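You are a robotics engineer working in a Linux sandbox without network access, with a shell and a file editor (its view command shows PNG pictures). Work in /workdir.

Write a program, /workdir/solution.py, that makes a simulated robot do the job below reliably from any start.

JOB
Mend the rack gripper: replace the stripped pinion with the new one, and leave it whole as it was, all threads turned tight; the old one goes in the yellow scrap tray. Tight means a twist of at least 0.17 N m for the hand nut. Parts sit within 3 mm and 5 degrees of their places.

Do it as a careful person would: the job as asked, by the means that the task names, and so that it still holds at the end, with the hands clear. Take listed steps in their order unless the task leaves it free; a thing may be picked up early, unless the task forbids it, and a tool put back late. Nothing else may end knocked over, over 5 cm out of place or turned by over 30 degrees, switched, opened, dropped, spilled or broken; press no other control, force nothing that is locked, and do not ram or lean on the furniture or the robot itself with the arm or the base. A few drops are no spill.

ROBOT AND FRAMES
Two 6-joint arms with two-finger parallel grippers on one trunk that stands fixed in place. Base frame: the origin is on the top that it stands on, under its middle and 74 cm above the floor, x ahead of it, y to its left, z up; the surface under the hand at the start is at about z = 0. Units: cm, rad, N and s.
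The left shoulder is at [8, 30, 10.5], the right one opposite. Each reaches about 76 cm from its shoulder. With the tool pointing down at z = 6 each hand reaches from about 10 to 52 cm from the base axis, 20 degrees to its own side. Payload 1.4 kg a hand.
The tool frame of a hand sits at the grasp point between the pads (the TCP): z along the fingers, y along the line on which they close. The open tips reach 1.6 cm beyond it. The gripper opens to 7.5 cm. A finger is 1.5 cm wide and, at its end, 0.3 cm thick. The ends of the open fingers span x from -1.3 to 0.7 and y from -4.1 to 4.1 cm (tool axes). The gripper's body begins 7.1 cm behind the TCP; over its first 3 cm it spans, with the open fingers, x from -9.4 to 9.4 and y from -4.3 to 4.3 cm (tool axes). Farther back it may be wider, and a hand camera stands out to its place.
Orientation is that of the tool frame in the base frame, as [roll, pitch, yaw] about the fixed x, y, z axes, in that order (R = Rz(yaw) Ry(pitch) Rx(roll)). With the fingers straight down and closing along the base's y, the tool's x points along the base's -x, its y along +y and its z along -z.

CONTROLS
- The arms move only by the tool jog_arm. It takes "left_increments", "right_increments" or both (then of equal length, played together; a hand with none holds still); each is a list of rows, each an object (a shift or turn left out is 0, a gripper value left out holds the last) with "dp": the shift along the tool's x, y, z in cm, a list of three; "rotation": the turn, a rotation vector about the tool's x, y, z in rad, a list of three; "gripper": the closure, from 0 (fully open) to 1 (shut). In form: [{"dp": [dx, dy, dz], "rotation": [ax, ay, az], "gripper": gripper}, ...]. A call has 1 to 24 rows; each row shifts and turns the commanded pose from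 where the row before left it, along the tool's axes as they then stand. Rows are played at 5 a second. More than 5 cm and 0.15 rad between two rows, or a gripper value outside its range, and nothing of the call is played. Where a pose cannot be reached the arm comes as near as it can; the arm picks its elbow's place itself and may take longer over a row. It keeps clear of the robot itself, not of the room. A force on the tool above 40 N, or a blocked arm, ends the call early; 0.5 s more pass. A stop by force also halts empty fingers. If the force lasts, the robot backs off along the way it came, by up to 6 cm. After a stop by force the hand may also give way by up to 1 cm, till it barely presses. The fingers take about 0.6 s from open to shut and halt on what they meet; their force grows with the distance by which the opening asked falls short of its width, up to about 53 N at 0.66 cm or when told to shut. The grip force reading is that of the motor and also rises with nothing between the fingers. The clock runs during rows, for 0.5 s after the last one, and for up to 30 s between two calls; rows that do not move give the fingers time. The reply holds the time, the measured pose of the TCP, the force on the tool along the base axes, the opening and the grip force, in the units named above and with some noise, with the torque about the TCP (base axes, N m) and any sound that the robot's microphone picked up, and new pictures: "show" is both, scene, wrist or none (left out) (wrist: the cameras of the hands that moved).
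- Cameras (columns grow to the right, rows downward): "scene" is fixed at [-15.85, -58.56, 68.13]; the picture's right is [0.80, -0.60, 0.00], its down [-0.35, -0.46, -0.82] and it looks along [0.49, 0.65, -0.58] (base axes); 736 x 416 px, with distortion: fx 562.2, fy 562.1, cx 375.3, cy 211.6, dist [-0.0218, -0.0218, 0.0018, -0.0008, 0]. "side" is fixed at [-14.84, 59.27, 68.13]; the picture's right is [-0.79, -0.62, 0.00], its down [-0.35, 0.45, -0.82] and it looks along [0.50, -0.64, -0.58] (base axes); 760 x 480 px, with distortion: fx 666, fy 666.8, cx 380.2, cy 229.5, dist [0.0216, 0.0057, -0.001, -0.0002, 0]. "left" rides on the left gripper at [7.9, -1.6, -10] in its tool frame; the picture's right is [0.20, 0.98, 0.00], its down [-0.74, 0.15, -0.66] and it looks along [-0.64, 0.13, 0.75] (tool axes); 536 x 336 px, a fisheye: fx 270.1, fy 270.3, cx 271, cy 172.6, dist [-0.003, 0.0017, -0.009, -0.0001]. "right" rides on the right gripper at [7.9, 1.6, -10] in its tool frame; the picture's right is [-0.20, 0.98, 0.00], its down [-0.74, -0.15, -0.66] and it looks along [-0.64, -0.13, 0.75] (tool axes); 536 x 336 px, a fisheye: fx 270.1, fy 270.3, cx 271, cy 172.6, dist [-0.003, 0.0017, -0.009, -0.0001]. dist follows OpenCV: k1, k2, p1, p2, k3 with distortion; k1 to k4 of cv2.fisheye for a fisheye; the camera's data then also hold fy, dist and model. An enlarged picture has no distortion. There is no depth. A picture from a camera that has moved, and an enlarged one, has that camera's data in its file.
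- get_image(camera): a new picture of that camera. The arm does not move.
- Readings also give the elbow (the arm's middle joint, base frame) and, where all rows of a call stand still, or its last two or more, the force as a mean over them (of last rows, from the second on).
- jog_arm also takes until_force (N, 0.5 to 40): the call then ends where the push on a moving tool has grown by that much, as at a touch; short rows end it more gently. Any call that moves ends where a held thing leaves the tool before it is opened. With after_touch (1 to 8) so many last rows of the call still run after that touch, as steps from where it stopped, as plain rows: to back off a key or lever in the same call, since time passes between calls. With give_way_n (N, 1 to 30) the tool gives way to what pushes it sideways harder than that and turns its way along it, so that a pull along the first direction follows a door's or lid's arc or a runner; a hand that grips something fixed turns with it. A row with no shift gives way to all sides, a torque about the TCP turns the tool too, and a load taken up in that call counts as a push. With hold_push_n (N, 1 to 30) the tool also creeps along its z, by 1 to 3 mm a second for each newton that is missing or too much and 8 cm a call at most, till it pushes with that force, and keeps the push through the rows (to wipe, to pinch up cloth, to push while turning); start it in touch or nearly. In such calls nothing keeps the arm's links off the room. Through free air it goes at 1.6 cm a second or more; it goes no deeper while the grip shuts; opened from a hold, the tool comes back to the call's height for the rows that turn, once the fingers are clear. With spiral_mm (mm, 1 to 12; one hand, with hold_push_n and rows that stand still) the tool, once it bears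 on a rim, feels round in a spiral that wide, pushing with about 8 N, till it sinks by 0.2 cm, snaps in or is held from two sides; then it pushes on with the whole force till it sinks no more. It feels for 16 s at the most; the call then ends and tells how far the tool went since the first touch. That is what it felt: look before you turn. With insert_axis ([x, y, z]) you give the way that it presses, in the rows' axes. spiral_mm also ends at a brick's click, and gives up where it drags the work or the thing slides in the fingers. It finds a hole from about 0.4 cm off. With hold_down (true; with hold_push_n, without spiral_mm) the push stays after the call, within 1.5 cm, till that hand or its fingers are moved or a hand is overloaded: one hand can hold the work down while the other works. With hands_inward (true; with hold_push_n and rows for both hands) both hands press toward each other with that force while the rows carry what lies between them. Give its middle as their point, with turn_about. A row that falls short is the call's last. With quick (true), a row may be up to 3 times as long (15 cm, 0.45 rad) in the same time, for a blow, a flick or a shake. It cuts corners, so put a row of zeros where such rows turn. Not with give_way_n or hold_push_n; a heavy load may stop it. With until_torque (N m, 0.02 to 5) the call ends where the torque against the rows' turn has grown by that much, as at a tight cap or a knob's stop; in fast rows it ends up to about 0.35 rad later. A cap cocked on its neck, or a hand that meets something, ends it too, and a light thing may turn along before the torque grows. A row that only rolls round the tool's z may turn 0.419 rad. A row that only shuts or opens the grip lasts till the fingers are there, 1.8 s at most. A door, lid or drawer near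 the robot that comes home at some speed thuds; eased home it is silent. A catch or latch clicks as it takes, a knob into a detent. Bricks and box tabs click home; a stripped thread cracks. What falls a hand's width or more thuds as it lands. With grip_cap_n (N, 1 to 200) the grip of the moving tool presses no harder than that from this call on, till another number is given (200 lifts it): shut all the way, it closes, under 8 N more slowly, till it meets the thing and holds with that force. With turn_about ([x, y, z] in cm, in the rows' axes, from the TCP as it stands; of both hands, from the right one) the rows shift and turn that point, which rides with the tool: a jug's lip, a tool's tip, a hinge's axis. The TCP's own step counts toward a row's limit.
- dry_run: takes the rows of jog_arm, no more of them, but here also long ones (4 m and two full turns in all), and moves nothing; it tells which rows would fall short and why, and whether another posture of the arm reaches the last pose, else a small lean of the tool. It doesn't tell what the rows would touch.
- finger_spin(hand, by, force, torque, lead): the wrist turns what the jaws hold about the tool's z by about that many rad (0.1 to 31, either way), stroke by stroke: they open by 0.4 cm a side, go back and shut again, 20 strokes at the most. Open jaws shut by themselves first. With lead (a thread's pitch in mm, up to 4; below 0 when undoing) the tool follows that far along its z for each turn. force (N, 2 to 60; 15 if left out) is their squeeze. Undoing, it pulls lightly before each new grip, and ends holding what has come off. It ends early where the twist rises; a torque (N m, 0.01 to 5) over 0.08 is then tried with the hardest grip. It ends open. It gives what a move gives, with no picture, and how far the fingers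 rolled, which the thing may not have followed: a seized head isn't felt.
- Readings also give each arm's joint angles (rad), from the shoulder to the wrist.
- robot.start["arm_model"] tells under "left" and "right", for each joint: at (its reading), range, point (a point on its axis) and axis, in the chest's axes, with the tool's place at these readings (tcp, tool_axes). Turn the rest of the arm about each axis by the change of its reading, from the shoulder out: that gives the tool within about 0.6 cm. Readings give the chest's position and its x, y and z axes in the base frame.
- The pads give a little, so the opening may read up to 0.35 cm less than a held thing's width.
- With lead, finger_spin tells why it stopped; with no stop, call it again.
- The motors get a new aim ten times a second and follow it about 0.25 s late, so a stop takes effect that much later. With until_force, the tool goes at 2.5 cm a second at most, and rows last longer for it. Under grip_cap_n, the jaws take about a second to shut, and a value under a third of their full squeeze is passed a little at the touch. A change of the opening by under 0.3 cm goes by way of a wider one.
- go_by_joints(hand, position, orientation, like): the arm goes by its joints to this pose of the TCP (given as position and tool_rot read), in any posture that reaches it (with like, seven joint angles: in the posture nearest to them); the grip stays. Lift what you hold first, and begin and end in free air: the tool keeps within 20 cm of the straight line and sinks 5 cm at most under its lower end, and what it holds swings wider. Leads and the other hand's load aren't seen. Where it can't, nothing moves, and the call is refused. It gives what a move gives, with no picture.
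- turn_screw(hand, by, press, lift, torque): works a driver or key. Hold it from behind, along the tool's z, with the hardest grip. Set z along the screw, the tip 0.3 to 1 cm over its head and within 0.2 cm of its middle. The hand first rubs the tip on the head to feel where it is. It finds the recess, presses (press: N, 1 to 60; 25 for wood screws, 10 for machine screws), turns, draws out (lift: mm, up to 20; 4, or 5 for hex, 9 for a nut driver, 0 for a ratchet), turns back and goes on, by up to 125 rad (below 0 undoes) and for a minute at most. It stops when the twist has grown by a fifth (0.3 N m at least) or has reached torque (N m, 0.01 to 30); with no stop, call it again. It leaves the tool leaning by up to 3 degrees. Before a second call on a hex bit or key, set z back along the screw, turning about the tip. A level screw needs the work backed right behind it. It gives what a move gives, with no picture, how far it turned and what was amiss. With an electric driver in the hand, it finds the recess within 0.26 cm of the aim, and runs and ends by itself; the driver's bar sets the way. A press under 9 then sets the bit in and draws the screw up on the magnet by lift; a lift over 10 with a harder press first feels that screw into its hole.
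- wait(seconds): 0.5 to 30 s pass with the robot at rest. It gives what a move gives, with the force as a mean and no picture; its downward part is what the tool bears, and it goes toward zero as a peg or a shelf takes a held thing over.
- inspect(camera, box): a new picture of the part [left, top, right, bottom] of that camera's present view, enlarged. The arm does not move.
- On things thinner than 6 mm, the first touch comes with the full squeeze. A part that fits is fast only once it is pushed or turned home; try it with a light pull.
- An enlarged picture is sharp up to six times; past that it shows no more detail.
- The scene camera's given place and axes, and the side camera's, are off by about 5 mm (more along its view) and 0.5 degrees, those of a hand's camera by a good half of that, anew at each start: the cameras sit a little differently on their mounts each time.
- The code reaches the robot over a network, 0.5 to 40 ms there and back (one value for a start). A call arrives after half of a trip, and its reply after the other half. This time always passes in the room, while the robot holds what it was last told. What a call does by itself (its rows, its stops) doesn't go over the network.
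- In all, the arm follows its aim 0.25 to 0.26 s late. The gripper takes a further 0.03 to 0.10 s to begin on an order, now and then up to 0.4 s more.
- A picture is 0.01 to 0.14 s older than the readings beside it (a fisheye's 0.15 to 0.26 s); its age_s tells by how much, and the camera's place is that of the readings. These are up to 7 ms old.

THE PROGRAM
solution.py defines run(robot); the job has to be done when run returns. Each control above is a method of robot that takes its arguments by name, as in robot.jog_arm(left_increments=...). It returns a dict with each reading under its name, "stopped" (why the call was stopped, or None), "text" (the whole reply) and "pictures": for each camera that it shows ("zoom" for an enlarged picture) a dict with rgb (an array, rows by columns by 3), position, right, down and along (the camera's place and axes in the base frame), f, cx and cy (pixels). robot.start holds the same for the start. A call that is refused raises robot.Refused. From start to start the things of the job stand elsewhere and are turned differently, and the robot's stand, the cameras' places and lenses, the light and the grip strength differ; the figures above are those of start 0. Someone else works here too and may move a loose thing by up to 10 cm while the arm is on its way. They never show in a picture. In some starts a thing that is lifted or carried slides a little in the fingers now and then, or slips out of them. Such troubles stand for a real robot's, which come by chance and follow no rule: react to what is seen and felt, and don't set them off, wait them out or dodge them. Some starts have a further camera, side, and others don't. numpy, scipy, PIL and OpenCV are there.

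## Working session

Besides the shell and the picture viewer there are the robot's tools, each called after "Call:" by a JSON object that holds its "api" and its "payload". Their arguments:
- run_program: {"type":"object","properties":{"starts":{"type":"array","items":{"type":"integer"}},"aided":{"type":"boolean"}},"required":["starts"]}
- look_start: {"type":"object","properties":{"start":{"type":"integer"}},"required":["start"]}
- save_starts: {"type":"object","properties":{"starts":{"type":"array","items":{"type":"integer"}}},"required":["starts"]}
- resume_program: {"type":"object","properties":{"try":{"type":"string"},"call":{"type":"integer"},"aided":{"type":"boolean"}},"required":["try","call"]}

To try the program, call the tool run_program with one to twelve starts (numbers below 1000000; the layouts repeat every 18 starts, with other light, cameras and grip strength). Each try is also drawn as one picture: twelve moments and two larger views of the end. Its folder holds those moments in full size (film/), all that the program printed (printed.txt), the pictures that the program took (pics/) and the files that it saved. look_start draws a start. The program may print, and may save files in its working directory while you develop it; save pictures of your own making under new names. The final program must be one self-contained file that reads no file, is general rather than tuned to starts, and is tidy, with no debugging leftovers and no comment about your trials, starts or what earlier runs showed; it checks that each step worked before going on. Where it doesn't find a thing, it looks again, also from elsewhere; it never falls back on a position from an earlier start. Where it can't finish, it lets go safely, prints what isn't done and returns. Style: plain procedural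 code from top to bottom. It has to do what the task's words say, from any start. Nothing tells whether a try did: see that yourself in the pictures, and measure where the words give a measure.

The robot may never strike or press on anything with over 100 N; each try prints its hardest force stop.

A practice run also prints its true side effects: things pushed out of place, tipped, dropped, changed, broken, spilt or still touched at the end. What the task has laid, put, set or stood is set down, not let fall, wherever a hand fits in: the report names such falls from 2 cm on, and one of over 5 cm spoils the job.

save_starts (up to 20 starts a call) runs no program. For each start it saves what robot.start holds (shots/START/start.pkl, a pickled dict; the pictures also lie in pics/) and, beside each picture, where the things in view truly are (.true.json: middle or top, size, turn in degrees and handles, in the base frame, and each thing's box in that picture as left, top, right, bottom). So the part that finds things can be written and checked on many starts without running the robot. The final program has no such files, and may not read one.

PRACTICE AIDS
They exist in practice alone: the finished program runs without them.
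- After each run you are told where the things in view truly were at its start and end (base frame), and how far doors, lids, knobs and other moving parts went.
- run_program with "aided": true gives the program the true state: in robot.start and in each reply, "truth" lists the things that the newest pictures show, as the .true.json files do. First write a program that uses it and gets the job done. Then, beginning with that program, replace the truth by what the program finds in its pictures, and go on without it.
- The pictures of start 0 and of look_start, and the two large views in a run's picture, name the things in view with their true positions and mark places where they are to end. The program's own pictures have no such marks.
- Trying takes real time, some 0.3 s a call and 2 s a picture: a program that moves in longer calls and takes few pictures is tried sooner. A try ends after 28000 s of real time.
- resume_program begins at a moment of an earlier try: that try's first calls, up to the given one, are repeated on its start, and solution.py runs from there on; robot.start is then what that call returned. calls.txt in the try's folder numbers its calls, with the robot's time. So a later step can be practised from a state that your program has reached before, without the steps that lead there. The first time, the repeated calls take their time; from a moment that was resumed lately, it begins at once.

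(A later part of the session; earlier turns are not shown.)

```bash
cd /workdir; python3 - <<'E'
import glob,re,numpy as np
np.set_printoptions(precision=1,suppress=True,linewidth=200)
num=lambda s:np.array(s.replace(',',' ').split(),float)
for f in sorted(glob.glob('runs/02[13]_*/log.txt')):
    t=open(f).read();H=num(re.search(r'THING housing \[(.*?)\]',t).group(1))
    h=num(re.search(r'housing q\S+ \[(.*?)\]',t).group(1))
    cal=[(m[0][0],num(m[1])[:2]-H[:2]) for m in re.findall(r'calibrated (\w+) q\S+ \[(.*?)\]',t)]
    z=[num(a)[2]+1.2-num(b.split(']')[0])[2] for a,b in re.findall(r'sight (?:left|right) stripped pinion True q\S+ \[(.*?)\].*? true \[(.*)',t)]
    zn=[num(a)[2]+1.2-num(b.split(']')[0])[2] for a,b in re.findall(r'sight (?:left|right) new pinion True q\S+ \[(.*?)\].*? true \[(.*)',t)]
    zc=[num(a)[2]+.4-num(b.split(']')[0])[2] for a,b in re.findall(r'sight (?:left|right) cover True q\S+ \[(.*?)\].*? true \[(.*)',t)]
    print(f[5:-8],'spot',h[:2]-H[:2],cal[0][0],cal[0][1],len(cal),'z old',np.array(z[-1:]),'new',np.array(zn[1:2]),'cover',np.array(zc[:1]))
E
```

```text
021_start18 spot [-0.2 -0.2] l [-0.2  0. ] 2 z old [-0.3] new [0.] cover [0.1]
021_start21 spot [-1.6  1.2] l [-1.1  0. ] 2 z old [-0.3] new [0.3] cover [-0.]
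021_start22 spot [ 0.6 -0.2] l [-0.1 -0. ] 2 z old [-0.5] new [-0.] cover [0.1]
021_start23 spot [-2.4  1. ] r [-0.6  0.7] 1 z old [-0.1] new [0.6] cover [-0.]
021_start27 spot [1.4 2.6] r [0.2 0.4] 1 z old [0.2] new [0.1] cover [0.2]
021_start29 spot [0.2 0. ] l [ 1.  -0.6] 2 z old [0.3] new [0.3] cover [0.1]
021_start30 spot [-1.4 -1.8] l [-1.4 -0.6] 2 z old [-1.2] new [-0.2] cover [-0.1]
021_start31 spot [ 2.6 -0.2] l [1.1 0.6] 2 z old [1.2] new [-0.1] cover [-0.]
021_start32 spot [-3.  -3.2] l [ 0.8 -0. ] 2 z old [0.7] new [0.2] cover [-0.1]
021_start33 spot [-1.2 -0.6] l [ 0.9 -0.8] 2 z old [0.6] new [0.] cover [-0.1]
021_start35 spot [-0.8 -0.4] l [-0.9  0.4] 2 z old [-0.5] new [0.3] cover [0.]
021_start36 spot [-0.6  0.2] l [-0.2  0.1] 2 z old [-0.2] new [-0.1] cover [0.1]
023_start0 spot [-0.8 -0.8] l [-0.4 -0.2] 2 z old [] new [] cover [-2.8]
023_start1 spot [ 0.2 -1.5] r [ 0.2 -0.5] 2 z old [0.] new [0.1] cover [0.1]
023_start11 spot [-1.4  0.3] l [ 0.6 -0.7] 2 z old [] new [] cover [0.8]
023_start13 spot [-0.7 -1.3] l [-0.1 -0.3] 2 z old [-0.6] new [-0.1] cover [0.]
023_start15 spot [0.9 2.7] l [2.4 0.4] 2 z old [0.5] new [0.] cover [-0.1]
023_start17 spot [-0.1  0.5] l [-0.6  0.7] 1 z old [] new [] cover [-2.1]
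023_start3 spot [-0.1 -1.6] r [-0.1 -0.4] 2 z old [-0.2] new [0.2] cover [-0.]
023_start5 spot [-0.3 -0.8] r [ 0.5 -0. ] 1 z old [-0.1] new [0.4] cover [-0.]
023_start7 spot [0. 1.] l [0.4 0.5] 2 z old [-3.5] new [-0.] cover [3.4]
023_start9 spot [-1.4  0.9] r [-0.2  0.2] 1 z old [0.] new [0.3] cover [-0.]
```

```bash
cd /workdir; ls; ls dev; wc -l dev/p*.py; cat dev/build.sh; cp dev/sol.py /tmp/sol_v22.py; diff dev/sol.py dev/old/v22/sol.py && echo same
```

```text
dev
mont.py
pics
runs
shots
solution.py
start0
summ.py
v
__pycache__
base.py
build.sh
core.py
dbg.py
drive_drop.py
drive_full.py
drive_mix.py
e1.py
e2.py
e3.py
e4.py
e5.py
ed.py
exp.py
fake.py
fitdims.py
log.py
multifit.py
old
p0_head.py
p1_geometry.py
p2_shapes.py
p3_vision.py
p4_arms.py
p5_ways.py
p6_looking.py
p7_finding.py
p8_handling.py
p9_job.py
pk.py
poses13.pkl
rect.py
sol.py
st.py
t1.py
t2.py
t3.py
t4.py
t5.py
t_clear.py
t_h.py
t_map.py
t_nut.py
t_pole.py
t_q.py
t_q2.py
t_q3.py
t_q4.py
t_q5.py
t_q6.py
t_r.py
t_spot.py
tr.sh
   38 dev/p0_head.py
  129 dev/p1_geometry.py
   93 dev/p2_shapes.py
  224 dev/p3_vision.py
  167 dev/p4_arms.py
  199 dev/p5_ways.py
  219 dev/p6_looking.py
  106 dev/p7_finding.py
  355 dev/p8_handling.py
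  178 dev/p9_job.py
    6 dev/pk.py
 1714 total
#!/bin/bash
cd /workdir/dev; cat p[0-9]_*.py > sol.py; python3 -c "import sol"
same
```

```bash
cd /workdir; cat dev/p0_head.py dev/p1_geometry.py dev/p2_shapes.py
```

```text
"""Replace the stripped pinion of the rack gripper.

Lengths are in cm. A pose is a 4 x 4 matrix in the base frame. The housing's origin is on the table under its pin,
with x along the studs; a loose part's origin is the middle of its foot.
"""
from contextlib import suppress
from itertools import islice, product

import cv2
import numpy as np
from scipy.ndimage import gaussian_filter1d, maximum_filter1d
from scipy.optimize import least_squares
from scipy.spatial import ConvexHull
from scipy.spatial.transform import Rotation

TIP = 1.6
JOINTS = [0, 1, 3, 4, 5, 6]
FRICTION = np.array([0.004, 0.01, 0.005, 0.006, 0.007, 0.007])

FLOOR, DECK, PIN_TOP, STUD_TOP, RACK_TOP = 4.1, 5.15, 5.6, 7.2, 9.9
STUD_X, FINGER_Y = 3.3, 5.67
TEETH, TOOTH_PITCH, PITCH_RADIUS = 14, 0.2 * np.pi, 1.4
THREAD_LEAD, THREAD_LENGTH = 0.1 / (2 * np.pi), 0.6
MOST_LEAN, GOOD_FIT = 0.63, 0.45

YAWS = np.arange(TEETH) * 2 * np.pi / TEETH
CELL = 0.4
GRID = np.stack(np.meshgrid(np.arange(-14, 58, CELL), np.arange(-58, 58, CELL), indexing="ij"), -1)


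class Trouble(Exception):
    """A step did not work; it may be tried again."""


class NoWay(Trouble):
    """A move cannot be planned; nothing has moved."""


# ---------------------------------------------------------------- geometry

def frame(position=(0, 0, 0), rotation=None):
    T = np.eye(4)
    T[:3, 3] = position
    if rotation is not None:
        T[:3, :3] = rotation
    return T


def turn(vector):
    return Rotation.from_rotvec(vector).as_matrix()


def turn_vector(R):
    return Rotation.from_matrix(R).as_rotvec()


def upright(position, yaw=0.0):
    return frame(position, turn([0, 0, yaw]))


def downward(position, yaw):
    """A tool pose with the fingers straight down; at yaw 0 the hand's camera is on the -x side."""
    return frame(position, turn([0, 0, yaw]) @ np.diag([-1.0, 1, -1]))


def raised(T, height):
    return frame([0, 0, height]) @ T


def inverse(T):
    return frame(-T[:3, :3].T @ T[:3, 3], T[:3, :3].T)


def carry(T, points):
    return np.asarray(points, float) @ T[:3, :3].T + T[:3, 3]


def difference(A, B):
    """The shift and turn that take B to A, along the axes that both are given in."""
    return np.r_[A[:3, 3] - B[:3, 3], turn_vector(A[:3, :3] @ B[:3, :3].T)]


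def displaced(T, change):
    return frame(T[:3, 3] + change[:3], turn(change[3:]) @ T[:3, :3])


def nearest_rotation(M):
    u, _, vt = np.linalg.svd(M)
    return u @ vt


def heading(T):
    return np.arctan2(-T[0, 1], T[1, 1])


def lean(T):
    return np.arccos(np.clip(T[2, 2], -1, 1))


def askew(T):
    return lean(T) > 0.1


def wrap(angle, period=2 * np.pi):
    return (angle + period / 2) % period - period / 2


def length(v):
    return np.linalg.norm(v, axis=-1)


def at_height(eye, point, height):
    """Where the line of sight through a point passes this height."""
    return eye + (point - eye) * (height - eye[2]) / (point[2] - eye[2])


def segment(a, b, spacing=0.3):
    """Samples of a straight edge; each row holds a point and the edge's direction."""
    a, b = np.array(a, float), np.array(b, float)
    count = max(1, round(length(b - a) / spacing))
    share = (np.arange(count) + 0.5) / count
    return np.c_[a + share[:, None] * (b - a), np.tile((b - a) / length(b - a), (count, 1))]


def rectangle(x, y, z, spacing=0.3):
    corners = [(-x, -y, z), (x, -y, z), (x, y, z), (-x, y, z)]
    return np.vstack([segment(corners[i - 1], corners[i], spacing) for i in range(4)])


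def circle(x, y, z, radius, count=24):
    a = np.arange(count) * 2 * np.pi / count
    return np.c_[x + radius * np.cos(a), y + radius * np.sin(a), np.full(count, z), -np.sin(a), np.cos(a), 0 * a]


def block(xs, ys, zs):
    return np.array([(x, y, z) for x in xs for y in ys for z in zs], float)


def drum(x, y, zs, radius):
    return np.vstack([circle(x, y, z, radius, 16)[:, :3] for z in zs])


def placed(T, shape):
    """A shape is a pair: samples of its edges, and the corner points of convex solids that fill it."""
    edges, solids = shape
    return np.c_[carry(T, edges[:, :3]), edges[:, 3:] @ T[:3, :3].T], [carry(T, s) for s in solids]


def joined(shapes):
    return np.vstack([edges for edges, _ in shapes]), [s for _, solids in shapes for s in solids]


def hidden(points, eye, solids):
    rays = eye - points
    rays /= length(rays)[:, None]
    blocked = np.zeros(len(points), bool)
    for solid in solids:
        faces = ConvexHull(solid).equations
        slope = rays @ faces[:, :3].T
        slope[np.abs(slope) < 1e-9] = 1e-9
        cross = -(points @ faces[:, :3].T + faces[:, 3] + 0.03) / slope
        enter = np.where(slope < 0, cross, -np.inf).max(1)
        leave = np.where(slope > 0, cross, np.inf).min(1)
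        blocked |= (enter < leave) & (leave > 0)
    return blocked


# ---------------------------------------------------------------- shapes of the things

def body_shape():
    edges = [rectangle(4.4, 7.6, DECK), rectangle(4.4, 7.6, 3.6, 0.5), rectangle(2.32, 7.23, DECK),
             rectangle(5.52, 8.58, 0.56, 0.5), circle(-STUD_X, 0, STUD_TOP, 0.2, 8), circle(STUD_X, 0, STUD_TOP, 0.2, 8)]
    solids = [block((-4.4, 4.4), (-7.6, 7.6), (3.6, FLOOR))]
    for side in (-1, 1):
        solids += [block((side * 2.32, side * 4.4), (-7.6, 7.6), (3.6, DECK)),
                   block((-4.4, 4.4), (side * 7.23, side * 7.6), (3.6, DECK))]
    return np.vstack(edges), solids


def rack_shape(teeth=True):
    """The rack on the +x side, with its finger at +y and a gap between two teeth at y = 0."""
    edges = [segment((x, y, 5.6), (x, y, 9.6), 0.4) for x in (-0.865, 0.865) for y in (5.17, 6.38)]
    edges += [segment((x, 5.4, 9.86), (x, 6.2, 9.86)) for x in (-0.865, 0.865)]
    edges.append(segment((-0.6, 6.38, 9.86), (0.6, 6.38, 9.86)))
    if teeth:
        edges.append(segment((1.75, -2.8, 5.14), (2.25, -2.8, 5.14), 0.15))
        edges += [segment((1.25, y + side * 0.066, 5.14), (1.69, y + side * 0.223, 5.14), 0.22)
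                  for y in (np.arange(-4, 6) + 0.5) * TOOTH_PITCH for side in (-1, 1)]
    solids = [block((-0.865, 0.865), (5.17, 6.38), (FLOOR, 9.86)), block((-0.75, 0.75), (4.95, 5.3), (7.4, 9.7))]
    return np.vstack(edges), solids


def nut_shape():
    edges = [circle(0, 0, 1.3, 1.172, 48), circle(0, 0, 1.3, 0.336, 20), circle(0, 0, 0.44, 1.2, 48),
             circle(0, 0, 0, 0.7, 30), circle(0, 0, 0, 0.336, 20)]
    return np.vstack(edges), [drum(0, 0, (0.44, 1.3), 1.19), drum(0, 0, (0, 0.44), 0.7)]


def cover_shape():
    """The cover is clear, so it hides nothing."""
    edges = [rectangle(4.39, 2.795, z) for z in (0.02, 0.78)]
    edges += [circle(x, 0, z, radius, count) for z in (0.02, 0.78)
              for x, radius, count in ((-STUD_X, 0.37, 12), (0, 0.88, 24), (STUD_X, 0.37, 12))]
    return np.vstack(edges), []


def hub_shape():
    edges = [circle(0, 0, 2.4, 0.7, 30), circle(0, 0, 2.4, 0.333, 20), circle(0, 0, 2.3, 0.8, 30), circle(0, 0, 0, 0.333, 20)]
    return np.vstack(edges), [drum(0, 0, (0, 1), 1.66), np.r_[drum(0, 0, (0, 2.3), 0.8), drum(0, 0, [2.4], 0.7)]]


def pinion_shape():
    flank = [(1.2, 0.146), (1.4, 0.134), (1.58, 0.061)]
    tooth = [segment((a[0], side * a[1], z), (b[0], side * b[1], z), 0.1)
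             for a, b in zip(flank, flank[1:]) for side in (-1, 1) for z in (0, 1)]
    tooth += [segment((1.6, -0.03, z), (1.6, 0.03, z)) for z in (0, 1)]
    return joined([hub_shape()] + [placed(upright([0, 0, 0], yaw), (np.vstack(tooth), [])) for yaw in YAWS])


def finger_shape(opening):
    edges, solids = [], []
    for side in (-1, 1):
        at = np.array([0, side * opening / 2, 0])
        mirror = np.array([1, side, 1])
        for a, b in (((0.66, 0.243, 1.2), (0.666, 0.545, -0.5)), ((0.698, 0.655, -1.3), (0.707, 1.779, -4)),
                     ((-1.6, -0.047, 0), (-3.82, 0.069, -2.5)), ((0.49, 0.08, TIP), (0.49, 0.2, TIP))):
            edges.append(segment(at + mirror * a, at + mirror * b, 0.06 if a[2] == TIP else 0.15))
        tip = np.r_[block((0.72, -0.7), (-0.03, 0.28), [1.68]), block((0.75, -2.7), (-0.03, 0.72), [-1.2])]
        root = np.r_[tip[4:], block((0.8, -8), (-0.03, 3.2), [-7])]
        solids += [at + mirror * tip, at + mirror * root]
    return np.vstack(edges), solids


def hand_points(opening):
    """Points on the underside of the fingers, the gripper's body and its camera (tool axes)."""
    points = [block(np.linspace(0.7, back, 4), (-opening / 2 - thick, opening / 2 + thick, -opening / 2, opening / 2), [z])
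              for z, back, thick in ((TIP, -0.6, 0.25), (0, -1.7, 0.5), (-1.3, -2.8, 0.7), (-2.6, -3.9, 1.2),
                                     (-4, -5.2, 1.8), (-5.5, -6.6, 2.2))]
    points += [block(np.linspace(-9.4, 1.5, 6), np.linspace(-5, 5, 5), [-7]), block((4, 6, 8, 9.6), (-3, 0, 3), [-8.5])]
    return np.vstack(points)


def new_part(name, colour, place):
    """A part with its place in the housing. It looks the same again after a turn by its period, if it is not round.

    The fingers open to its gape and grip it across its width, with their tips at grip above its foot.
    """
    part = {"name": name, "colour": colour, "place": frame(place), "seated": True, "lost": False}
    if colour == "blue":
        part.update(shape=nut_shape(), outline=np.r_[drum(0, 0, (0.44, 1.3), 1.25), drum(0, 0, [0], 0.7)],
                    width=2.25, gape=3.55, grip=0.25, period=0)
    elif colour == "tinted":
        part.update(shape=cover_shape(), outline=np.r_[rectangle(4.4, 2.8, 0, 0.8), rectangle(4.4, 2.8, 0.8, 0.8)][:, :3],
                    width=5.5, gape=6.25, grip=0.15, period=np.pi)
    else:
        part.update(shape=pinion_shape(), outline=np.r_[drum(0, 0, (0, 1), 1.6), drum(0, 0, [2.4], 0.8)],
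                    width=1.5, gape=2.8, grip=1.3, period=2 * np.pi / TEETH)
    return dict(part, height=part["outline"][:, 2].max(), radius=length(part["outline"][:, :2]).max())
```

```bash
cd /workdir; cat dev/p3_vision.py
```

```text
# ---------------------------------------------------------------- fitting shapes to pictures

def camera_pose(picture):
    return frame(picture["position"], nearest_rotation(np.c_[picture["right"], picture["down"], picture["along"]]))


def project(picture, points):
    points = carry(inverse(picture["pose"]), points)
    xy = points[:, :2] / np.maximum(points[:, 2:], 1e-3)
    if picture.get("model") == "fisheye":
        r = np.maximum(length(xy), 1e-9)
        angle = np.arctan(r)
        xy = xy * (angle * np.polyval([*picture["dist"][::-1], 1], np.minimum(angle, 1.2) ** 2) / r)[:, None]
    elif "dist" in picture:
        r2 = np.minimum((xy ** 2).sum(1), 1.5)
        xy = xy * np.polyval([*picture["dist"][1::-1], 1], r2)[:, None]
    return xy * [picture["f"], picture.get("fy", picture["f"])] + [picture["cx"], picture["cy"]]


def within(picture, pixels, margin=4):
    size = np.array(picture["rgb"].shape[1::-1])
    return ((pixels >= margin) & (pixels <= size - 1 - margin)).all(-1)


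def edge_field(tones):
    """At each pixel, twice the direction across the edge there, as a vector whose length tells how clear it is."""
    smooth = cv2.GaussianBlur(tones, (0, 0), 1.5)
    slope = cv2.Sobel(smooth, -1, 1, 0) / 8 + 1j * cv2.Sobel(smooth, -1, 0, 1) / 8
    field = (slope ** 2).sum(2) / ((np.abs(slope) ** 2).sum(2) + 3)
    return cv2.GaussianBlur(np.dstack([field.real, field.imag]).astype(np.float32), (0, 0), 1.5)


def prepared(picture, point, scale):
    """An enlarged picture made ready for fitting, with no more than so many pixels to a cm at this point."""
    share = min(1, scale * length(point - picture["pose"][:3, 3]) / picture["f"])
    rgb = cv2.resize(picture["rgb"].astype(np.float32), None, fx=share, fy=share, interpolation=cv2.INTER_AREA)
    tones = np.sqrt(255 * rgb)
    return dict(picture, rgb=rgb, tones=tones, field=edge_field(tones), f=share * picture["f"],
                **{key: share * (picture[key] + 0.5) - 0.5 for key in ("cx", "cy")})


def edge_pixels(picture, T, edges):
    points = carry(T, edges[:, :3])
    pixels = project(picture, points)
    along = project(picture, points + 0.01 * edges[:, 3:] @ T[:3, :3].T) - pixels
    return pixels, np.c_[along[:, 1], -along[:, 0]] / np.maximum(length(along), 1e-9)[:, None]


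def visible_edges(picture, T, shape):
    """The edge samples that are in the picture and not behind the shape itself or one of the picture's screens."""
    edges, solids = shape
    points = carry(T, edges[:, :3])
    seen = ~hidden(points, picture["pose"][:3, 3], [carry(T, solid) for solid in solids] + picture["screens"])
    return edges[seen & within(picture, project(picture, points))]


def nearest_edges(picture, pixels, normals, reach):
    """How far along its normal each pixel is from a colour edge, and how strong that edge is."""
    steps = np.arange(-reach - 2, reach + 2.01, 0.5)
    profile = 0
    for aside in (-1.2, 0, 1.2):
        spots = (pixels + aside * normals[:, ::-1] * [-1, 1])[:, None] + steps[:, None] * normals[:, None]
        profile = profile + cv2.remap(picture["tones"], spots.astype(np.float32), None, cv2.INTER_LINEAR,
                                      borderMode=cv2.BORDER_REPLICATE) / 3
    slope = 2 * length(gaussian_filter1d(profile, 1.5, axis=1, order=1))
    peak = np.zeros(slope.shape, bool)
    peak[:, 4:-4] = (slope[:, 4:-4] >= slope[:, 3:-5]) & (slope[:, 4:-4] > slope[:, 5:-3])
    merit = peak * np.sqrt(slope) * np.exp(-(steps / reach) ** 2)
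    best = np.clip(merit.argmax(1), 1, len(steps) - 2)
    before, top, after = (slope[np.arange(len(best)), best + k] for k in (-1, 0, 1))
    offset = steps[best] + np.clip(0.25 * (before - after) / np.minimum(before - 2 * top + after, -1e-9), -0.5, 0.5)
    return offset, top * peak.any(1)


def best_guesses(picture, guesses, shape, span):
    """The guessed poses, each moved level by up to span cm to where it best lies on the picture's edges; best first."""
    eye, middle = picture["pose"], shape[0][:, :3].mean(0)
    scale = picture["f"] / max(carry(inverse(eye) @ guesses[0], middle)[2], 5)
    reach = int(min(span * scale, 200))
    field = np.pad(picture["field"], ((reach, reach), (reach, reach), (0, 0)))
    found = []
    for T in guesses:
        pixels, normals = edge_pixels(picture, T, visible_edges(picture, T, shape))
        score = np.zeros((2 * reach + 1, 2 * reach + 1), np.float32)
        for (u, v), normal in zip(np.round(pixels).astype(int), (normals @ [1, 1j]) ** 2):
            score += field[v:v + 2 * reach + 1, u:u + 2 * reach + 1] @ np.float32([normal.real, normal.imag])
        v, u = np.unravel_index(score.argmax(), score.shape)
        ray = carry(T, middle) - eye[:3, 3]
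        moved = ray + eye[:3, :2] @ [u - reach, v - reach] / scale
        found.append((score.max() / (len(pixels) + 30), frame(moved * ray[2] / moved[2] - ray) @ T))
    return [T for _, T in sorted(found, key=lambda pair: -pair[0])]


def fit_shape(picture, T, shape, freedom, reaches=(14, 11, 8, 6, 4, 3, 2.5)):
    """Pull a shape's pose onto the picture's edges; freedom tells how far it may be off along and about its axes.

    Returns the pose and its quality: the share of its visible edges that the picture bears out, with most weight on
    the direction in which that share is least.
    """
    guess, firmness = T, 0.5 / np.square(freedom)
    for reach in reaches:
        edges = visible_edges(picture, T, shape)
        if len(edges) < 20:
            return T, 0.0
        pixels, normals = edge_pixels(picture, T, edges)
        offset, strength = nearest_edges(picture, pixels, normals, reach)
        found = pixels + offset[:, None] * normals

        def misses(pose):
            return ((project(picture, carry(pose, edges[:, :3])) - found) * normals).sum(1)

        for _ in range(3):
            miss = misses(T)
            J = np.array([misses(T @ displaced(np.eye(4), step)) - miss for step in 1e-4 * np.eye(6)]).T / 1e-4
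            weight = np.clip((strength - 1) / 6, 0, 1) / (1 + (4 * miss / reach) ** 2)
            strayed = difference(inverse(guess) @ T, np.eye(4))
            step = np.linalg.solve(J.T @ (J * weight[:, None]) + np.diag(firmness),
                                   -J.T @ (weight * miss) - firmness * strayed)
            T = T @ displaced(np.eye(4), step)
    field = cv2.remap(picture["field"], found[None].astype(np.float32), None, cv2.INTER_LINEAR)[0] @ [1, -1j]
    borne = (np.abs(misses(T)) < 1) & (strength > 1.8) & ((field * (normals @ [1, 1j]) ** 2).real > 0.1)
    weights = np.square(normals @ circle(0, 0, 0, 1, 12)[:6, :2].T)
    shares = borne @ weights / np.maximum(weights.sum(0), len(shape[0]) / 10)
    return T, np.sqrt(shares.min() * shares.mean())


def find_shape(picture, guesses, shape, span, freedom, tries=2):
    """The best fit that starts from one of the guessed poses; a weak one is tried again from all around."""
    starts, best = best_guesses(picture, guesses, shape, span)[:tries], (guesses[0], 0.0)
    for _ in range(3):
        fit = max((fit_shape(picture, T, shape, freedom) for T in starts), key=lambda fit: fit[1])
        if fit[1] <= best[1]:
            break
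        best, ray = fit, carry(fit[0], shape[0][:, :3].mean(0)) - picture["pose"][:3, 3]
        if fit[1] > 0.72:
            break
        starts = [frame(stretch * ray) @ fit[0] for stretch in (-0.04, 0, 0.04)]
        if fit[1] < 0.6:
            starts += [fit[0] @ frame(shift) for shift in 0.035 * length(ray) * circle(0, 0, 0, 1, 4)[:, :3]]
    return best


# ---------------------------------------------------------------- colours, seen from above

def table_colour(picture):
    rgb = picture["rgb"] + 4.0
    return np.median(rgb[(rgb[..., 1] > 1.1 * rgb[..., 0]) & (rgb[..., 1] > 0.95 * rgb[..., 2]) & (rgb[..., 1] > 45)], 0)


def colour_mask(picture, colour):
    """Colours are judged against the table's green, which takes out the camera's cast."""
    logs = np.log((cv2.GaussianBlur(picture["rgb"].astype(np.float32), (0, 0), 0.8) + 4) / picture["green"])
    red, light, blue = logs[..., 0] - logs[..., 1], logs[..., 1], logs[..., 2] - logs[..., 1]
    pale, warm = red + blue, red - blue
    return {"table": (pale < 0.11) & (pale > -0.3) & (np.abs(warm) < 0.3) & (light > -1.1),
            "white": (pale > 0.14) & (pale < 0.55) & (np.abs(warm) < 0.35) & (light > -0.2),
            "tinted": (pale > 0.06) & (pale < 0.22) & (warm < -0.02) & (light > -0.55) & (light < 0.3),
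            "blue": (blue > 0.45) & (warm < -0.6),
            "brown": (red > 0.2) & (red < 0.75) & (warm > 0.33) & (blue > -0.65) & (light < -0.1),
            "yellow": (blue < -0.65) & (red < 0.8),
            "red": red > 0.8}[colour]


def plan_view(picture, colour, height):
    """For each cell of the grid, whether the picture shows this colour at that height over it."""
    pixels = project(picture, np.c_[GRID.reshape(-1, 2), np.full(GRID[..., 0].size, height)]).reshape(GRID.shape)
    mask = colour_mask(picture, colour).astype(np.float32)
    return cv2.remap(mask, pixels.astype(np.float32), None, cv2.INTER_LINEAR)


def footprint(cells, T, half):
    """Which of the cells lie in a rectangle about the pose T."""
    return (np.abs((cells - T[:2, 3]) @ upright([0, 0, 0], heading(T))[:2, :2]) <= half).all(-1)


def colour_pattern(colour):
    """What a thing looks like from above, as patches.

    Each has a colour, a height, a middle, an outer and an inner half size, and the colour's share in it when the
    thing is not there and when it is.
    """
    if colour == "red":
        return ([("red", 8.3, (0, y), (0.8, 0.6), 0, -0.1, 1) for y in (-5.8, 5.8)]
                + [("table", 4.5, (0, 0), (4.2, 7.4), 0, 0.5, 0), ("table", 2, (0, 0), (10, 13), (7, 10), -0.2, 1)])
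    height, half = (0.5, (4.4, 2.8)) if colour == "tinted" else (1, (0.9, 0.9))
    gap = 1.3 if half[0] < 1 else 0.6
    ring = ((0, 0), np.add(half, gap + 1.2), np.add(half, gap))
    return [(colour, height, (0, 0), half, 0, 0, 1), ("table", height, (0, 0), half, 0, 0.5 + (colour == "tinted"), 0),
            (colour, height, *ring, 0.3 + 0.4 * (gap < 1), 0), ("table", height, *ring, -0.3, 1)]


def spot(picture, colour, alone=True):
    """Places where a thing of this colour may stand, alone or among others, as pairs of a score (up to 1) and a pose."""
    patches = [(plan_view(picture, shade, height), *rest) for shade, height, *rest in colour_pattern(colour)
               if alone or shade == colour]
    yaws = np.arange(-9, 9) * np.pi / 18 if colour in ("red", "tinted") else [0]
    scores = np.ones((len(yaws), *GRID.shape[:2]), np.float32)
    for score, yaw in zip(scores, yaws):
        for seen, middle, outer, inner, absent, present in patches:
            reach = np.ceil((length(middle) + length(outer)) / CELL)
            cells = CELL * np.mgrid[-reach:reach + 1, -reach:reach + 1].transpose(1, 2, 0)
            T = upright([0, 0, 0], yaw) @ frame([*middle, 0])
            kernel = footprint(cells, T, outer) & ~footprint(cells, T, np.subtract(inner, 1e-6))
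            share = cv2.filter2D(seen, -1, (kernel / kernel.sum()).astype(np.float32))
            score *= np.maximum((share - absent) / (present - absent), 0)
    best, places = scores.max(0), []
    for _ in range(4):
        cell = np.unravel_index(best.argmax(), best.shape)
        places.append((float(best[cell]), upright([*GRID[cell], 0], yaws[scores[:, cell[0], cell[1]].argmax()])))
        best[length(GRID - GRID[cell]) < 1 + length(patches[0][2])] = -1
    return places


def spot_tray(picture):
    """The radius and the pose of the largest disc within the outline of the picture's largest yellow patch."""
    yellow = (plan_view(picture, "yellow", 1.6) > 0.5).astype(np.uint8)
    yellow = cv2.morphologyEx(yellow, cv2.MORPH_OPEN, np.ones((3, 3)))
    patches = cv2.findContours(widened(yellow, CELL), cv2.RETR_EXTERNAL, cv2.CHAIN_APPROX_NONE)[0]
    if patches:
        cv2.fillConvexPoly(yellow, cv2.convexHull(max(patches, key=cv2.contourArea)), 1)
    radii = CELL * (cv2.distanceTransform(yellow, cv2.DIST_L2, 5) - 1)
    return radii.max(), upright([*GRID[radii >= radii.max() - 0.3].mean(0), 0.4])
```

```bash
cd /workdir; cat dev/p4_arms.py dev/p5_ways.py
```

```text
# ---------------------------------------------------------------- arms

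def tool_reading(reply, hand):
    return frame(reply[hand + "_position"], Rotation.from_euler("xyz", reply[hand + "_tool_rot"]).as_matrix())


def new_arm(start, hand):
    """An arm's model and state.

    "joints" and "aim" are in the motors' terms; the true joint angles differ from theirs by "offsets". "mount" is
    the camera's pose in the tool's frame, and "hold" that of the "held" part. The arm fell short of the "refused" poses.
    """
    model = start["arm_model"][hand]
    chest = frame(start["chest position"], nearest_rotation(np.array(start["chest axes"]).T))
    axes = np.array(model["axis"])[JOINTS] @ chest[:3, :3].T
    arm = {"hand": hand, "rest": np.array(model["at"])[JOINTS], "range": np.array(model["range"])[JOINTS],
           "axes": axes / length(axes)[:, None], "pivots": carry(chest, np.array(model["point"])[JOINTS]),
           "tool": chest @ frame(model["tcp"], nearest_rotation(np.array(model["tool_axes"]).T)),
           "offsets": np.zeros(6), "mount": inverse(tool_reading(start, hand)) @ camera_pose(start["pictures"][hand]),
           "held": None, "hold": None, "refused": [], "mounted": False, "calibrated": False}
    note_reply(arm, start)
    start_afresh(arm)
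    return arm


def start_afresh(arm):
    arm.update(aim=forward(arm, arm["joints"])[0], meant=arm["joints"], drag=np.zeros(6))


def note_reply(arm, reply):
    hand = arm["hand"]
    joints = np.array(reply[hand + "_joint angles"])[JOINTS]
    finer = solve_joints(arm, tool_reading(reply, hand), joints)
    arm.update(joints=joints if finer is None else finer, opening=reply[hand + "_opening"])
    return reply


def forward(arm, joints):
    """The tool's pose at these joint angles, and its Jacobian."""
    T, axes, pivots = np.eye(4), [], []
    for axis, pivot, R in zip(arm["axes"], arm["pivots"], turn(arm["axes"] * (joints - arm["rest"])[:, None])):
        axes.append(T[:3, :3] @ axis)
        pivots.append(carry(T, pivot))
        T = T @ frame(pivot - R @ pivot, R)
    T = T @ arm["tool"]
    return T, np.c_[np.cross(axes, T[:3, 3] - pivots), axes].T


def polar(arm, position):
    """The distance and bearing of a place from the arm's base."""
    x, y = position[:2] - arm["pivots"][0, :2]
    return np.hypot(x, y), np.arctan2(y, x)


def solve_joints(arm, T, joints=None):
    """Joint angles, elbow up, that put the tool at T; None if it is out of reach."""
    if joints is None:
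        bearing = polar(arm, carry(T @ inverse(arm["tool"]), arm["pivots"][5]))[1]
        joints = np.array([bearing * np.sign(arm["axes"][0, 2]), 0.3, 1.6, 1.2, np.pi / 2,
                           wrap(heading(T) - bearing) * np.sign(arm["axes"][5, 2])])
    for _ in range(14):
        pose, J = forward(arm, joints)
        miss = difference(T, pose)
        if np.abs(miss).max() < 2e-4:
            return joints
        step = np.linalg.lstsq(J, miss, rcond=None)[0]
        joints = joints + step * min(1, 0.5 / np.abs(step).max())
    return None


def true_pose(arm):
    return forward(arm, arm["joints"] + arm["offsets"])[0]


def meant_pose(arm):
    return forward(arm, arm["meant"] + arm["offsets"])[0]


def joints_for(arm, T, margin=0.04):
    """The motors' angles that truly put the tool at T; None if they cannot."""
    joints = solve_joints(arm, T)
    if joints is None:
        return None
    joints = joints - arm["offsets"]
    return joints if np.all((joints > arm["range"][:, 0] + margin) & (joints < arm["range"][:, 1] - margin)) else None


def leaning_joints(arm, T):
    """The motors' angles for T, with the fingers leaning outward as far as the wrist needs it."""
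    bearing, angle = polar(arm, T[:3, 3])[1], 0
    while angle < 1:
        joints = solve_joints(arm, displaced(T, angle * np.array([0, 0, 0, np.sin(bearing), -np.cos(bearing), 0])))
        excess = 0.15 if joints is None else joints[3] - arm["offsets"][3] - arm["range"][3, 1] + 0.02
        if excess <= 0:
            return np.clip(joints - arm["offsets"], arm["range"][:, 0] + 0.015, arm["range"][:, 1] - 0.015)
        angle += 0.6 * excess + 0.004
    raise NoWay(f"the {arm['hand']} hand cannot reach {np.round(T[:3, 3], 1)}")


def play(robot, arm, way, opening=None, **options):
    """Lead the motors through a list of joint angles, one row for each, aiming ahead of each joint's friction.

    With an opening, the fingers go to it first. Notices when a held part has left the fingers.
    """
    rows = [] if opening is None else [{"gripper": 1 - opening / 7.5}]
    for joints in way:
        arm["drag"] = np.clip(arm["drag"] + (joints - arm["meant"]) / 0.003, -1, 1)
        arm["meant"] = joints
        aimed = np.clip(joints + arm["drag"] * FRICTION, arm["range"][:, 0] + 0.014, arm["range"][:, 1] - 0.014)
        before, arm["aim"] = arm["aim"], forward(arm, aimed)[0]
        step = inverse(before) @ arm["aim"]
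        rows.append({"dp": step[:3, 3].tolist(), "rotation": turn_vector(step[:3, :3]).tolist()})
    for first in range(0, len(rows), 24):
        try:
            reply = robot.jog_arm(**{arm["hand"] + "_increments": rows[first:first + 24]}, quick=True, **options)
        except robot.Refused:
            start_afresh(arm)
            raise
        note_reply(arm, reply)
        short = "out of reach" in reply["text"]
        if short:
            arm["refused"].append(meant_pose(arm))
        if short or reply["stopped"]:
            start_afresh(arm)
        part = arm["held"]
        if part and arm["opening"] < part["squeezed"] + 0.25:
            part.update(pose=true_pose(arm) @ arm["hold"], lost=True)
            arm["held"] = None
            raise Trouble(f"the {part['name']} slipped out of the fingers")
        if reply["stopped"] and "until_torque" in options:
            break
        if reply["stopped"] or (short and way):
            raise Trouble(f"the {arm['hand']} arm did not get there: {reply['stopped'] or 'out of reach'}")
    return reply


def correct_aim(arm, share):
    """In free air the motors' place tells where their aim lies; the next rows make up for its error."""
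    told = forward(arm, arm["joints"] + arm["drag"] * FRICTION)[0]
    arm["aim"] = displaced(arm["aim"], share * difference(told, arm["aim"]))


def straight(arm, here, T, step):
    """Joint angles along the straight way between two true poses."""
    change = difference(T, here)
    count = int(max(length(change[:3]) / step, length(change[3:]) / 0.15)) + 1
    return [leaning_joints(arm, displaced(here, change * (k + 1) / count)) for k in range(count)]


def glide(robot, arm, T, step=0.4):
    way = straight(arm, meant_pose(arm), T, step)
    return play(robot, arm, way + way[-1:])


def shift_up(robot, arm, height, step=0.4):
    return glide(robot, arm, raised(meant_pose(arm), height), step)


def set_opening(robot, arm, opening, **options):
    return play(robot, arm, [], opening, **options)


def held_up(arm):
    """How far the tool stays above the place that it is sent to."""
    return true_pose(arm)[2, 3] - meant_pose(arm)[2, 3]


# ---------------------------------------------------------------- ways through the room

def part_points(part):
    return carry(part["pose"], part["outline"])


def at_housing(room, place, margin=0.0):
    return footprint(place[:2], room["housing"], (5.6 + margin, 8.6 + margin))


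def cell_index(points):
    return np.clip(np.round((points[..., :2] - GRID[0, 0]) / CELL).astype(int), 0, np.array(GRID.shape[:2]) - 1)


def ground(room, without=()):
    """How high things stand over each cell.

    Where no bare table was seen, a slope is taken to rise from the edge. A large patch of that kind ahead of the robot
    is taken for a steep board that faces it.
    """
    H, known = room["housing"], room["bare"].copy()
    heights = np.zeros(known.shape, np.float32)
    blocks = [((0, 0), (5.6, 8.6), 0.8), ((0, 0), (4.5, 7.7), DECK)]
    for side, shift in zip((1, -1), room["racks"]):
        blocks += [((side * STUD_X, 0), (0.4, 0.4), STUD_TOP), ((0, side * (FINGER_Y + shift)), (0.9, 0.75), RACK_TOP)]
    for middle, half, top in blocks:
        heights = np.maximum(heights, top * footprint(GRID, H @ frame([*middle, 0]), half))
    posts = [((0, 0), 5.3, 4.6), ((0, 0), 4.6, 6.5), ((0, 0), 3.8, 13)] + [((x, 0), 2.2, 40) for x in range(-13, 0, 2)]
    posts += [(arm["pivots"][0, :2], 5, 40) for arm in room["arms"].values()]
    for middle, radius, top in posts:
        heights = np.maximum(heights, top * (length(GRID - middle) < radius))
    if room["tray"] is not None:
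        away = length(GRID - room["tray"][:2, 3])
        heights = np.maximum(heights, np.where(away < 3.8, 0.4, 3.0) * (away < 8))
    for part in room["parts"]:
        if not part["lost"] and all(arm["held"] is not part for arm in room["arms"].values()):
            points = part_points(part)
            under = np.zeros(known.shape, np.uint8)
            cv2.fillConvexPoly(under, cv2.convexHull(cell_index(points)[:, ::-1].astype(np.int32)), 1)
            known |= widened(under, 1.2) > 0
            if all(part is not other for other in without):
                heights = np.maximum(heights, points[:, 2].max() * under)
    known |= widened(heights, 1.2) > 0
    inward = CELL * (cv2.distanceTransform((~known).astype(np.uint8), cv2.DIST_L2, 3) - 1)
    large = (widened(inward, 6) > 4) & ~known & (GRID[..., 0] > H[0, 3])
    board = np.minimum(2 * CELL * np.cumsum(large, 0), 27) * large
    return np.max([heights, 1.4 * inward, board], 0).astype(np.float32)


def widened(heights, margin):
    size = 2 * round(margin / CELL) + 1
    return cv2.dilate(heights, cv2.getStructuringElement(cv2.MORPH_ELLIPSE, (size, size)))


def depth_into(heights, T, points):
    """By how much a pose has to rise for the points, given in its axes, to lie above the heights, or each of several."""
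    points = carry(T, points)
    return (heights[(..., *cell_index(points).T)] - np.maximum(points[:, 2], 0)).max(-1)


def best_pose(room, arm, choices, part, need):
    """Of these pairs of a cost and a tool pose, the pose within reach that leaves the hand most room and a clear view.

    The room has to be at least need; below 0 it tells how deep the hand may seem to reach into other things.
    """
    heights = ground(room, [part])
    wider = {margin: widened(heights, margin) for margin in (0.4, 0.8, 1.6, 2.4)}
    points = np.r_[hand_points(part["gape"]), np.linspace([2.5, 0, -1.5], arm["mount"][:3, 3], 8)]
    rated, yaw = [], heading(meant_pose(arm))
    for cost, T in choices:
        margin = max([min(-depth_into(heights, T, points), 0)] + [m for m in wider if depth_into(wider[m], T, points) < 0.02])
        roll = abs(wrap(heading(T) - polar(arm, T[:3, 3])[1]))
        cost += 3 * sum(length(difference(T, pose) / [4, 4, 12, 0.25, 0.25, 0.25]) < 1 for pose in arm["refused"])
        if margin >= need:
            rated.append((cost + 0.35 * roll + 0.5 * abs(wrap(heading(T) - yaw)) - max(margin, 0) - 4 * min(margin, 0), T))
    reachable = (T for _, T in sorted(rated, key=lambda pair: pair[0])
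                 if joints_for(arm, T) is not None and joints_for(arm, raised(T, 3.2), 0.02) is not None)
    return next((T for T in islice(reachable, 8) if has_way(room, arm, raised(T, 2))), None)


def swing(arm, T, timing, bulge):
    """Poses from the present one to T that swing round the arm's base, by up to bulge farther out halfway.

    The hand turns in the first half of the way at timing 0, in the second at 1, and else all along.
    """
    ends = []
    for pose in (meant_pose(arm), T):
        radius, bearing = polar(arm, pose[:3, 3])
        tilt = turn_vector(inverse(downward([0, 0, 0], heading(pose)))[:3, :3] @ pose[:3, :3])
        ends.append(np.array([radius, bearing, wrap(heading(pose) - bearing), pose[2, 3], *tilt]))
    change = np.abs(ends[1] - ends[0])
    span = np.hypot(change[0] + 2 * abs(bulge), change[1] * max(ends[0][0], ends[1][0]))
    count = int(max(span, (15 if timing in (0, 1) else 10) * length(change[[2, 4, 5]]))) + 2
    poses = []
    for share in np.linspace(0, 1, count):
        radius, bearing, _, height, *tilt = ends[0] + share * (ends[1] - ends[0])
        radius = np.clip(radius + bulge * np.sin(np.pi * share), min(radius, 19), max(radius, 40))
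        roll = ends[0][2] + np.clip(2 * share - timing if timing in (0, 1) else share, 0, 1) * (ends[1][2] - ends[0][2])
        place = arm["pivots"][0, :2] + radius * np.array([np.cos(bearing), np.sin(bearing)])
        poses.append(downward([*place, height], bearing + roll) @ frame(rotation=turn(tilt)))
    return poses


def way_to(room, arm, T):
    """Joint angles that take the hand up, over or around whatever stands in its way, and down to T.

    At each point it keeps the widest margin that does not force it very high.
    """
    here = meant_pose(arm)
    change = difference(T, here)
    if length(change[:2]) < 1.5 and length(change[3:]) < 0.3:
        return straight(arm, here, T, 1.5)
    heights = np.maximum(ground(room) + 1.5, 5)
    heights = np.array([widened(heights, margin) for margin in (4, 2.8, 1.6, 0.8)])
    points = hand_points(arm["opening"])
    if arm["held"]:
        points = np.r_[points, carry(arm["hold"], arm["held"]["outline"])]
    routes = []
    for timing, bulge in product((0.5, 0, 1), (0, -8, 8)):
        poses = swing(arm, T, timing, bulge)
        levels = np.array([pose[2, 3] + depth_into(heights, pose, points) for pose in poses])
        tight = (levels[:, :-1] > 16).sum(1)
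        levels = levels[np.arange(len(poses)), tight]
        cost = levels.max() + 2 * tight.max() + 0.4 * tight.sum() + (timing != 0.5) + 3 * (bulge != 0)
        routes.append((cost + 1000 * (levels.max() > 24), poses, maximum_filter1d(levels, 7)))
    _, poses, levels = min(routes, key=lambda route: route[0])
    if levels.max() > 24:
        raise NoWay(f"the {arm['hand']} hand has no clear way to {np.round(T[:3, 3], 1)}")
    levels = np.maximum(levels, np.minimum(here[2, 3], T[2, 3]))
    levels = np.minimum(np.maximum.accumulate(np.maximum(levels, here[2, 3] - np.arange(len(levels)))),
                        np.maximum.accumulate(np.maximum(levels[::-1], T[2, 3] - np.arange(len(levels))))[::-1])
    poses = [raised(pose, level - pose[2, 3]) for pose, level in zip(poses, levels)]
    way = straight(arm, here, poses[0], 2)
    way.append(way[-1])
    for before, after in zip(poses[::2], poses[2::2] + poses[-1:]):
        steps = int(max(length(difference(after, before)[:3]) / 3.5, length(difference(after, before)[3:]) / 0.3)) + 1
        way += [leaning_joints(arm, displaced(before, difference(after, before) * (k + 1) / steps)) for k in range(steps)]
    return way + way[-1:] + straight(arm, poses[-1], T, 2)


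def has_way(room, arm, T):
    """Tells whether the hand can get to T, and rise from there."""
    with suppress(NoWay):
        return bool(way_to(room, arm, T) and straight(arm, T, raised(T, 13 - T[2, 3]), 2))
    return False


def travel(robot, room, arm, T):
    way = way_to(room, arm, T)
    play(robot, arm, way + way[-1:])
    correct_aim(arm, 0.7)


def arrive(robot, room, arm, T):
    """Go to the true pose T and come down onto it with every joint from the same side each time."""
    joints = leaning_joints(arm, T)
    fall = np.linalg.solve(forward(arm, joints)[1], [0, 0, 1, 0, 0, 0])
    sway = np.array([0.012, 0, 0, 0, -0.022, 0.022])
    landing = [joints + height * fall + share * sway
               for height, share in ((0.7, 1), (0.7, 1), (0.55, 0.6), (0.35, 0.25), (0.15, 0), (0, 0), (0, 0), (0, 0))]
    play(robot, arm, way_to(room, arm, raised(T, 0.7))[:-1] + landing)
    correct_aim(arm, 0.8)


def open_clear(robot, room, arm, opening):
    """Set the empty fingers; among the housing's parts they are lifted before they spread."""
    place = meant_pose(arm)[:3, 3]
    if opening > arm["opening"] + 0.3 and at_housing(room, place) and place[2] < 12:
        shift_up(robot, arm, 12.2 - place[2], 1.5)
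    if abs(opening - arm["opening"]) > 0.1:
        set_opening(robot, arm, opening)


def rest_pose(arm):
    return downward(arm["pivots"][0] * [1, 1.05, 0] + [19, 0, 15], 0)


def over_housing(room, arm, roll=0.0):
    place = room["housing"][:3, 3] + [0, 0, 13]
    return downward(place, polar(arm, place)[1] + roll)


def withdraw(robot, room, arm):
    if length(meant_pose(arm)[:3, 3] - rest_pose(arm)[:3, 3]) > 3:
        travel(robot, room, arm, rest_pose(arm))


def go_to_look(robot, room, arm, place, swerve=0.0):
    """Hold the hand high, so that its camera sees the place beyond the fingertips."""
    radius, bearing = polar(arm, place)
    stand = np.clip(radius - 4, 20, 32)
    bearing = np.clip(bearing + swerve, -1.3, 1.3)
    position = np.array([*(arm["pivots"][0, :2] + stand * np.array([np.cos(bearing), np.sin(bearing)])), 15.5])
    back = position + [-8 * np.cos(bearing), -8 * np.sin(bearing), 10]
    yaw = bearing + np.clip(wrap(np.arctan2(*(place[:2] - back[:2])[::-1]) - bearing), -1.8, 1.8)
    tilt = np.clip(np.arctan2(length(place[:2] - back[:2]), 25) - 0.45, 0, 0.5)
    travel(robot, room, arm, downward(position, yaw) @ frame(rotation=turn([0, -tilt, 0])))
```

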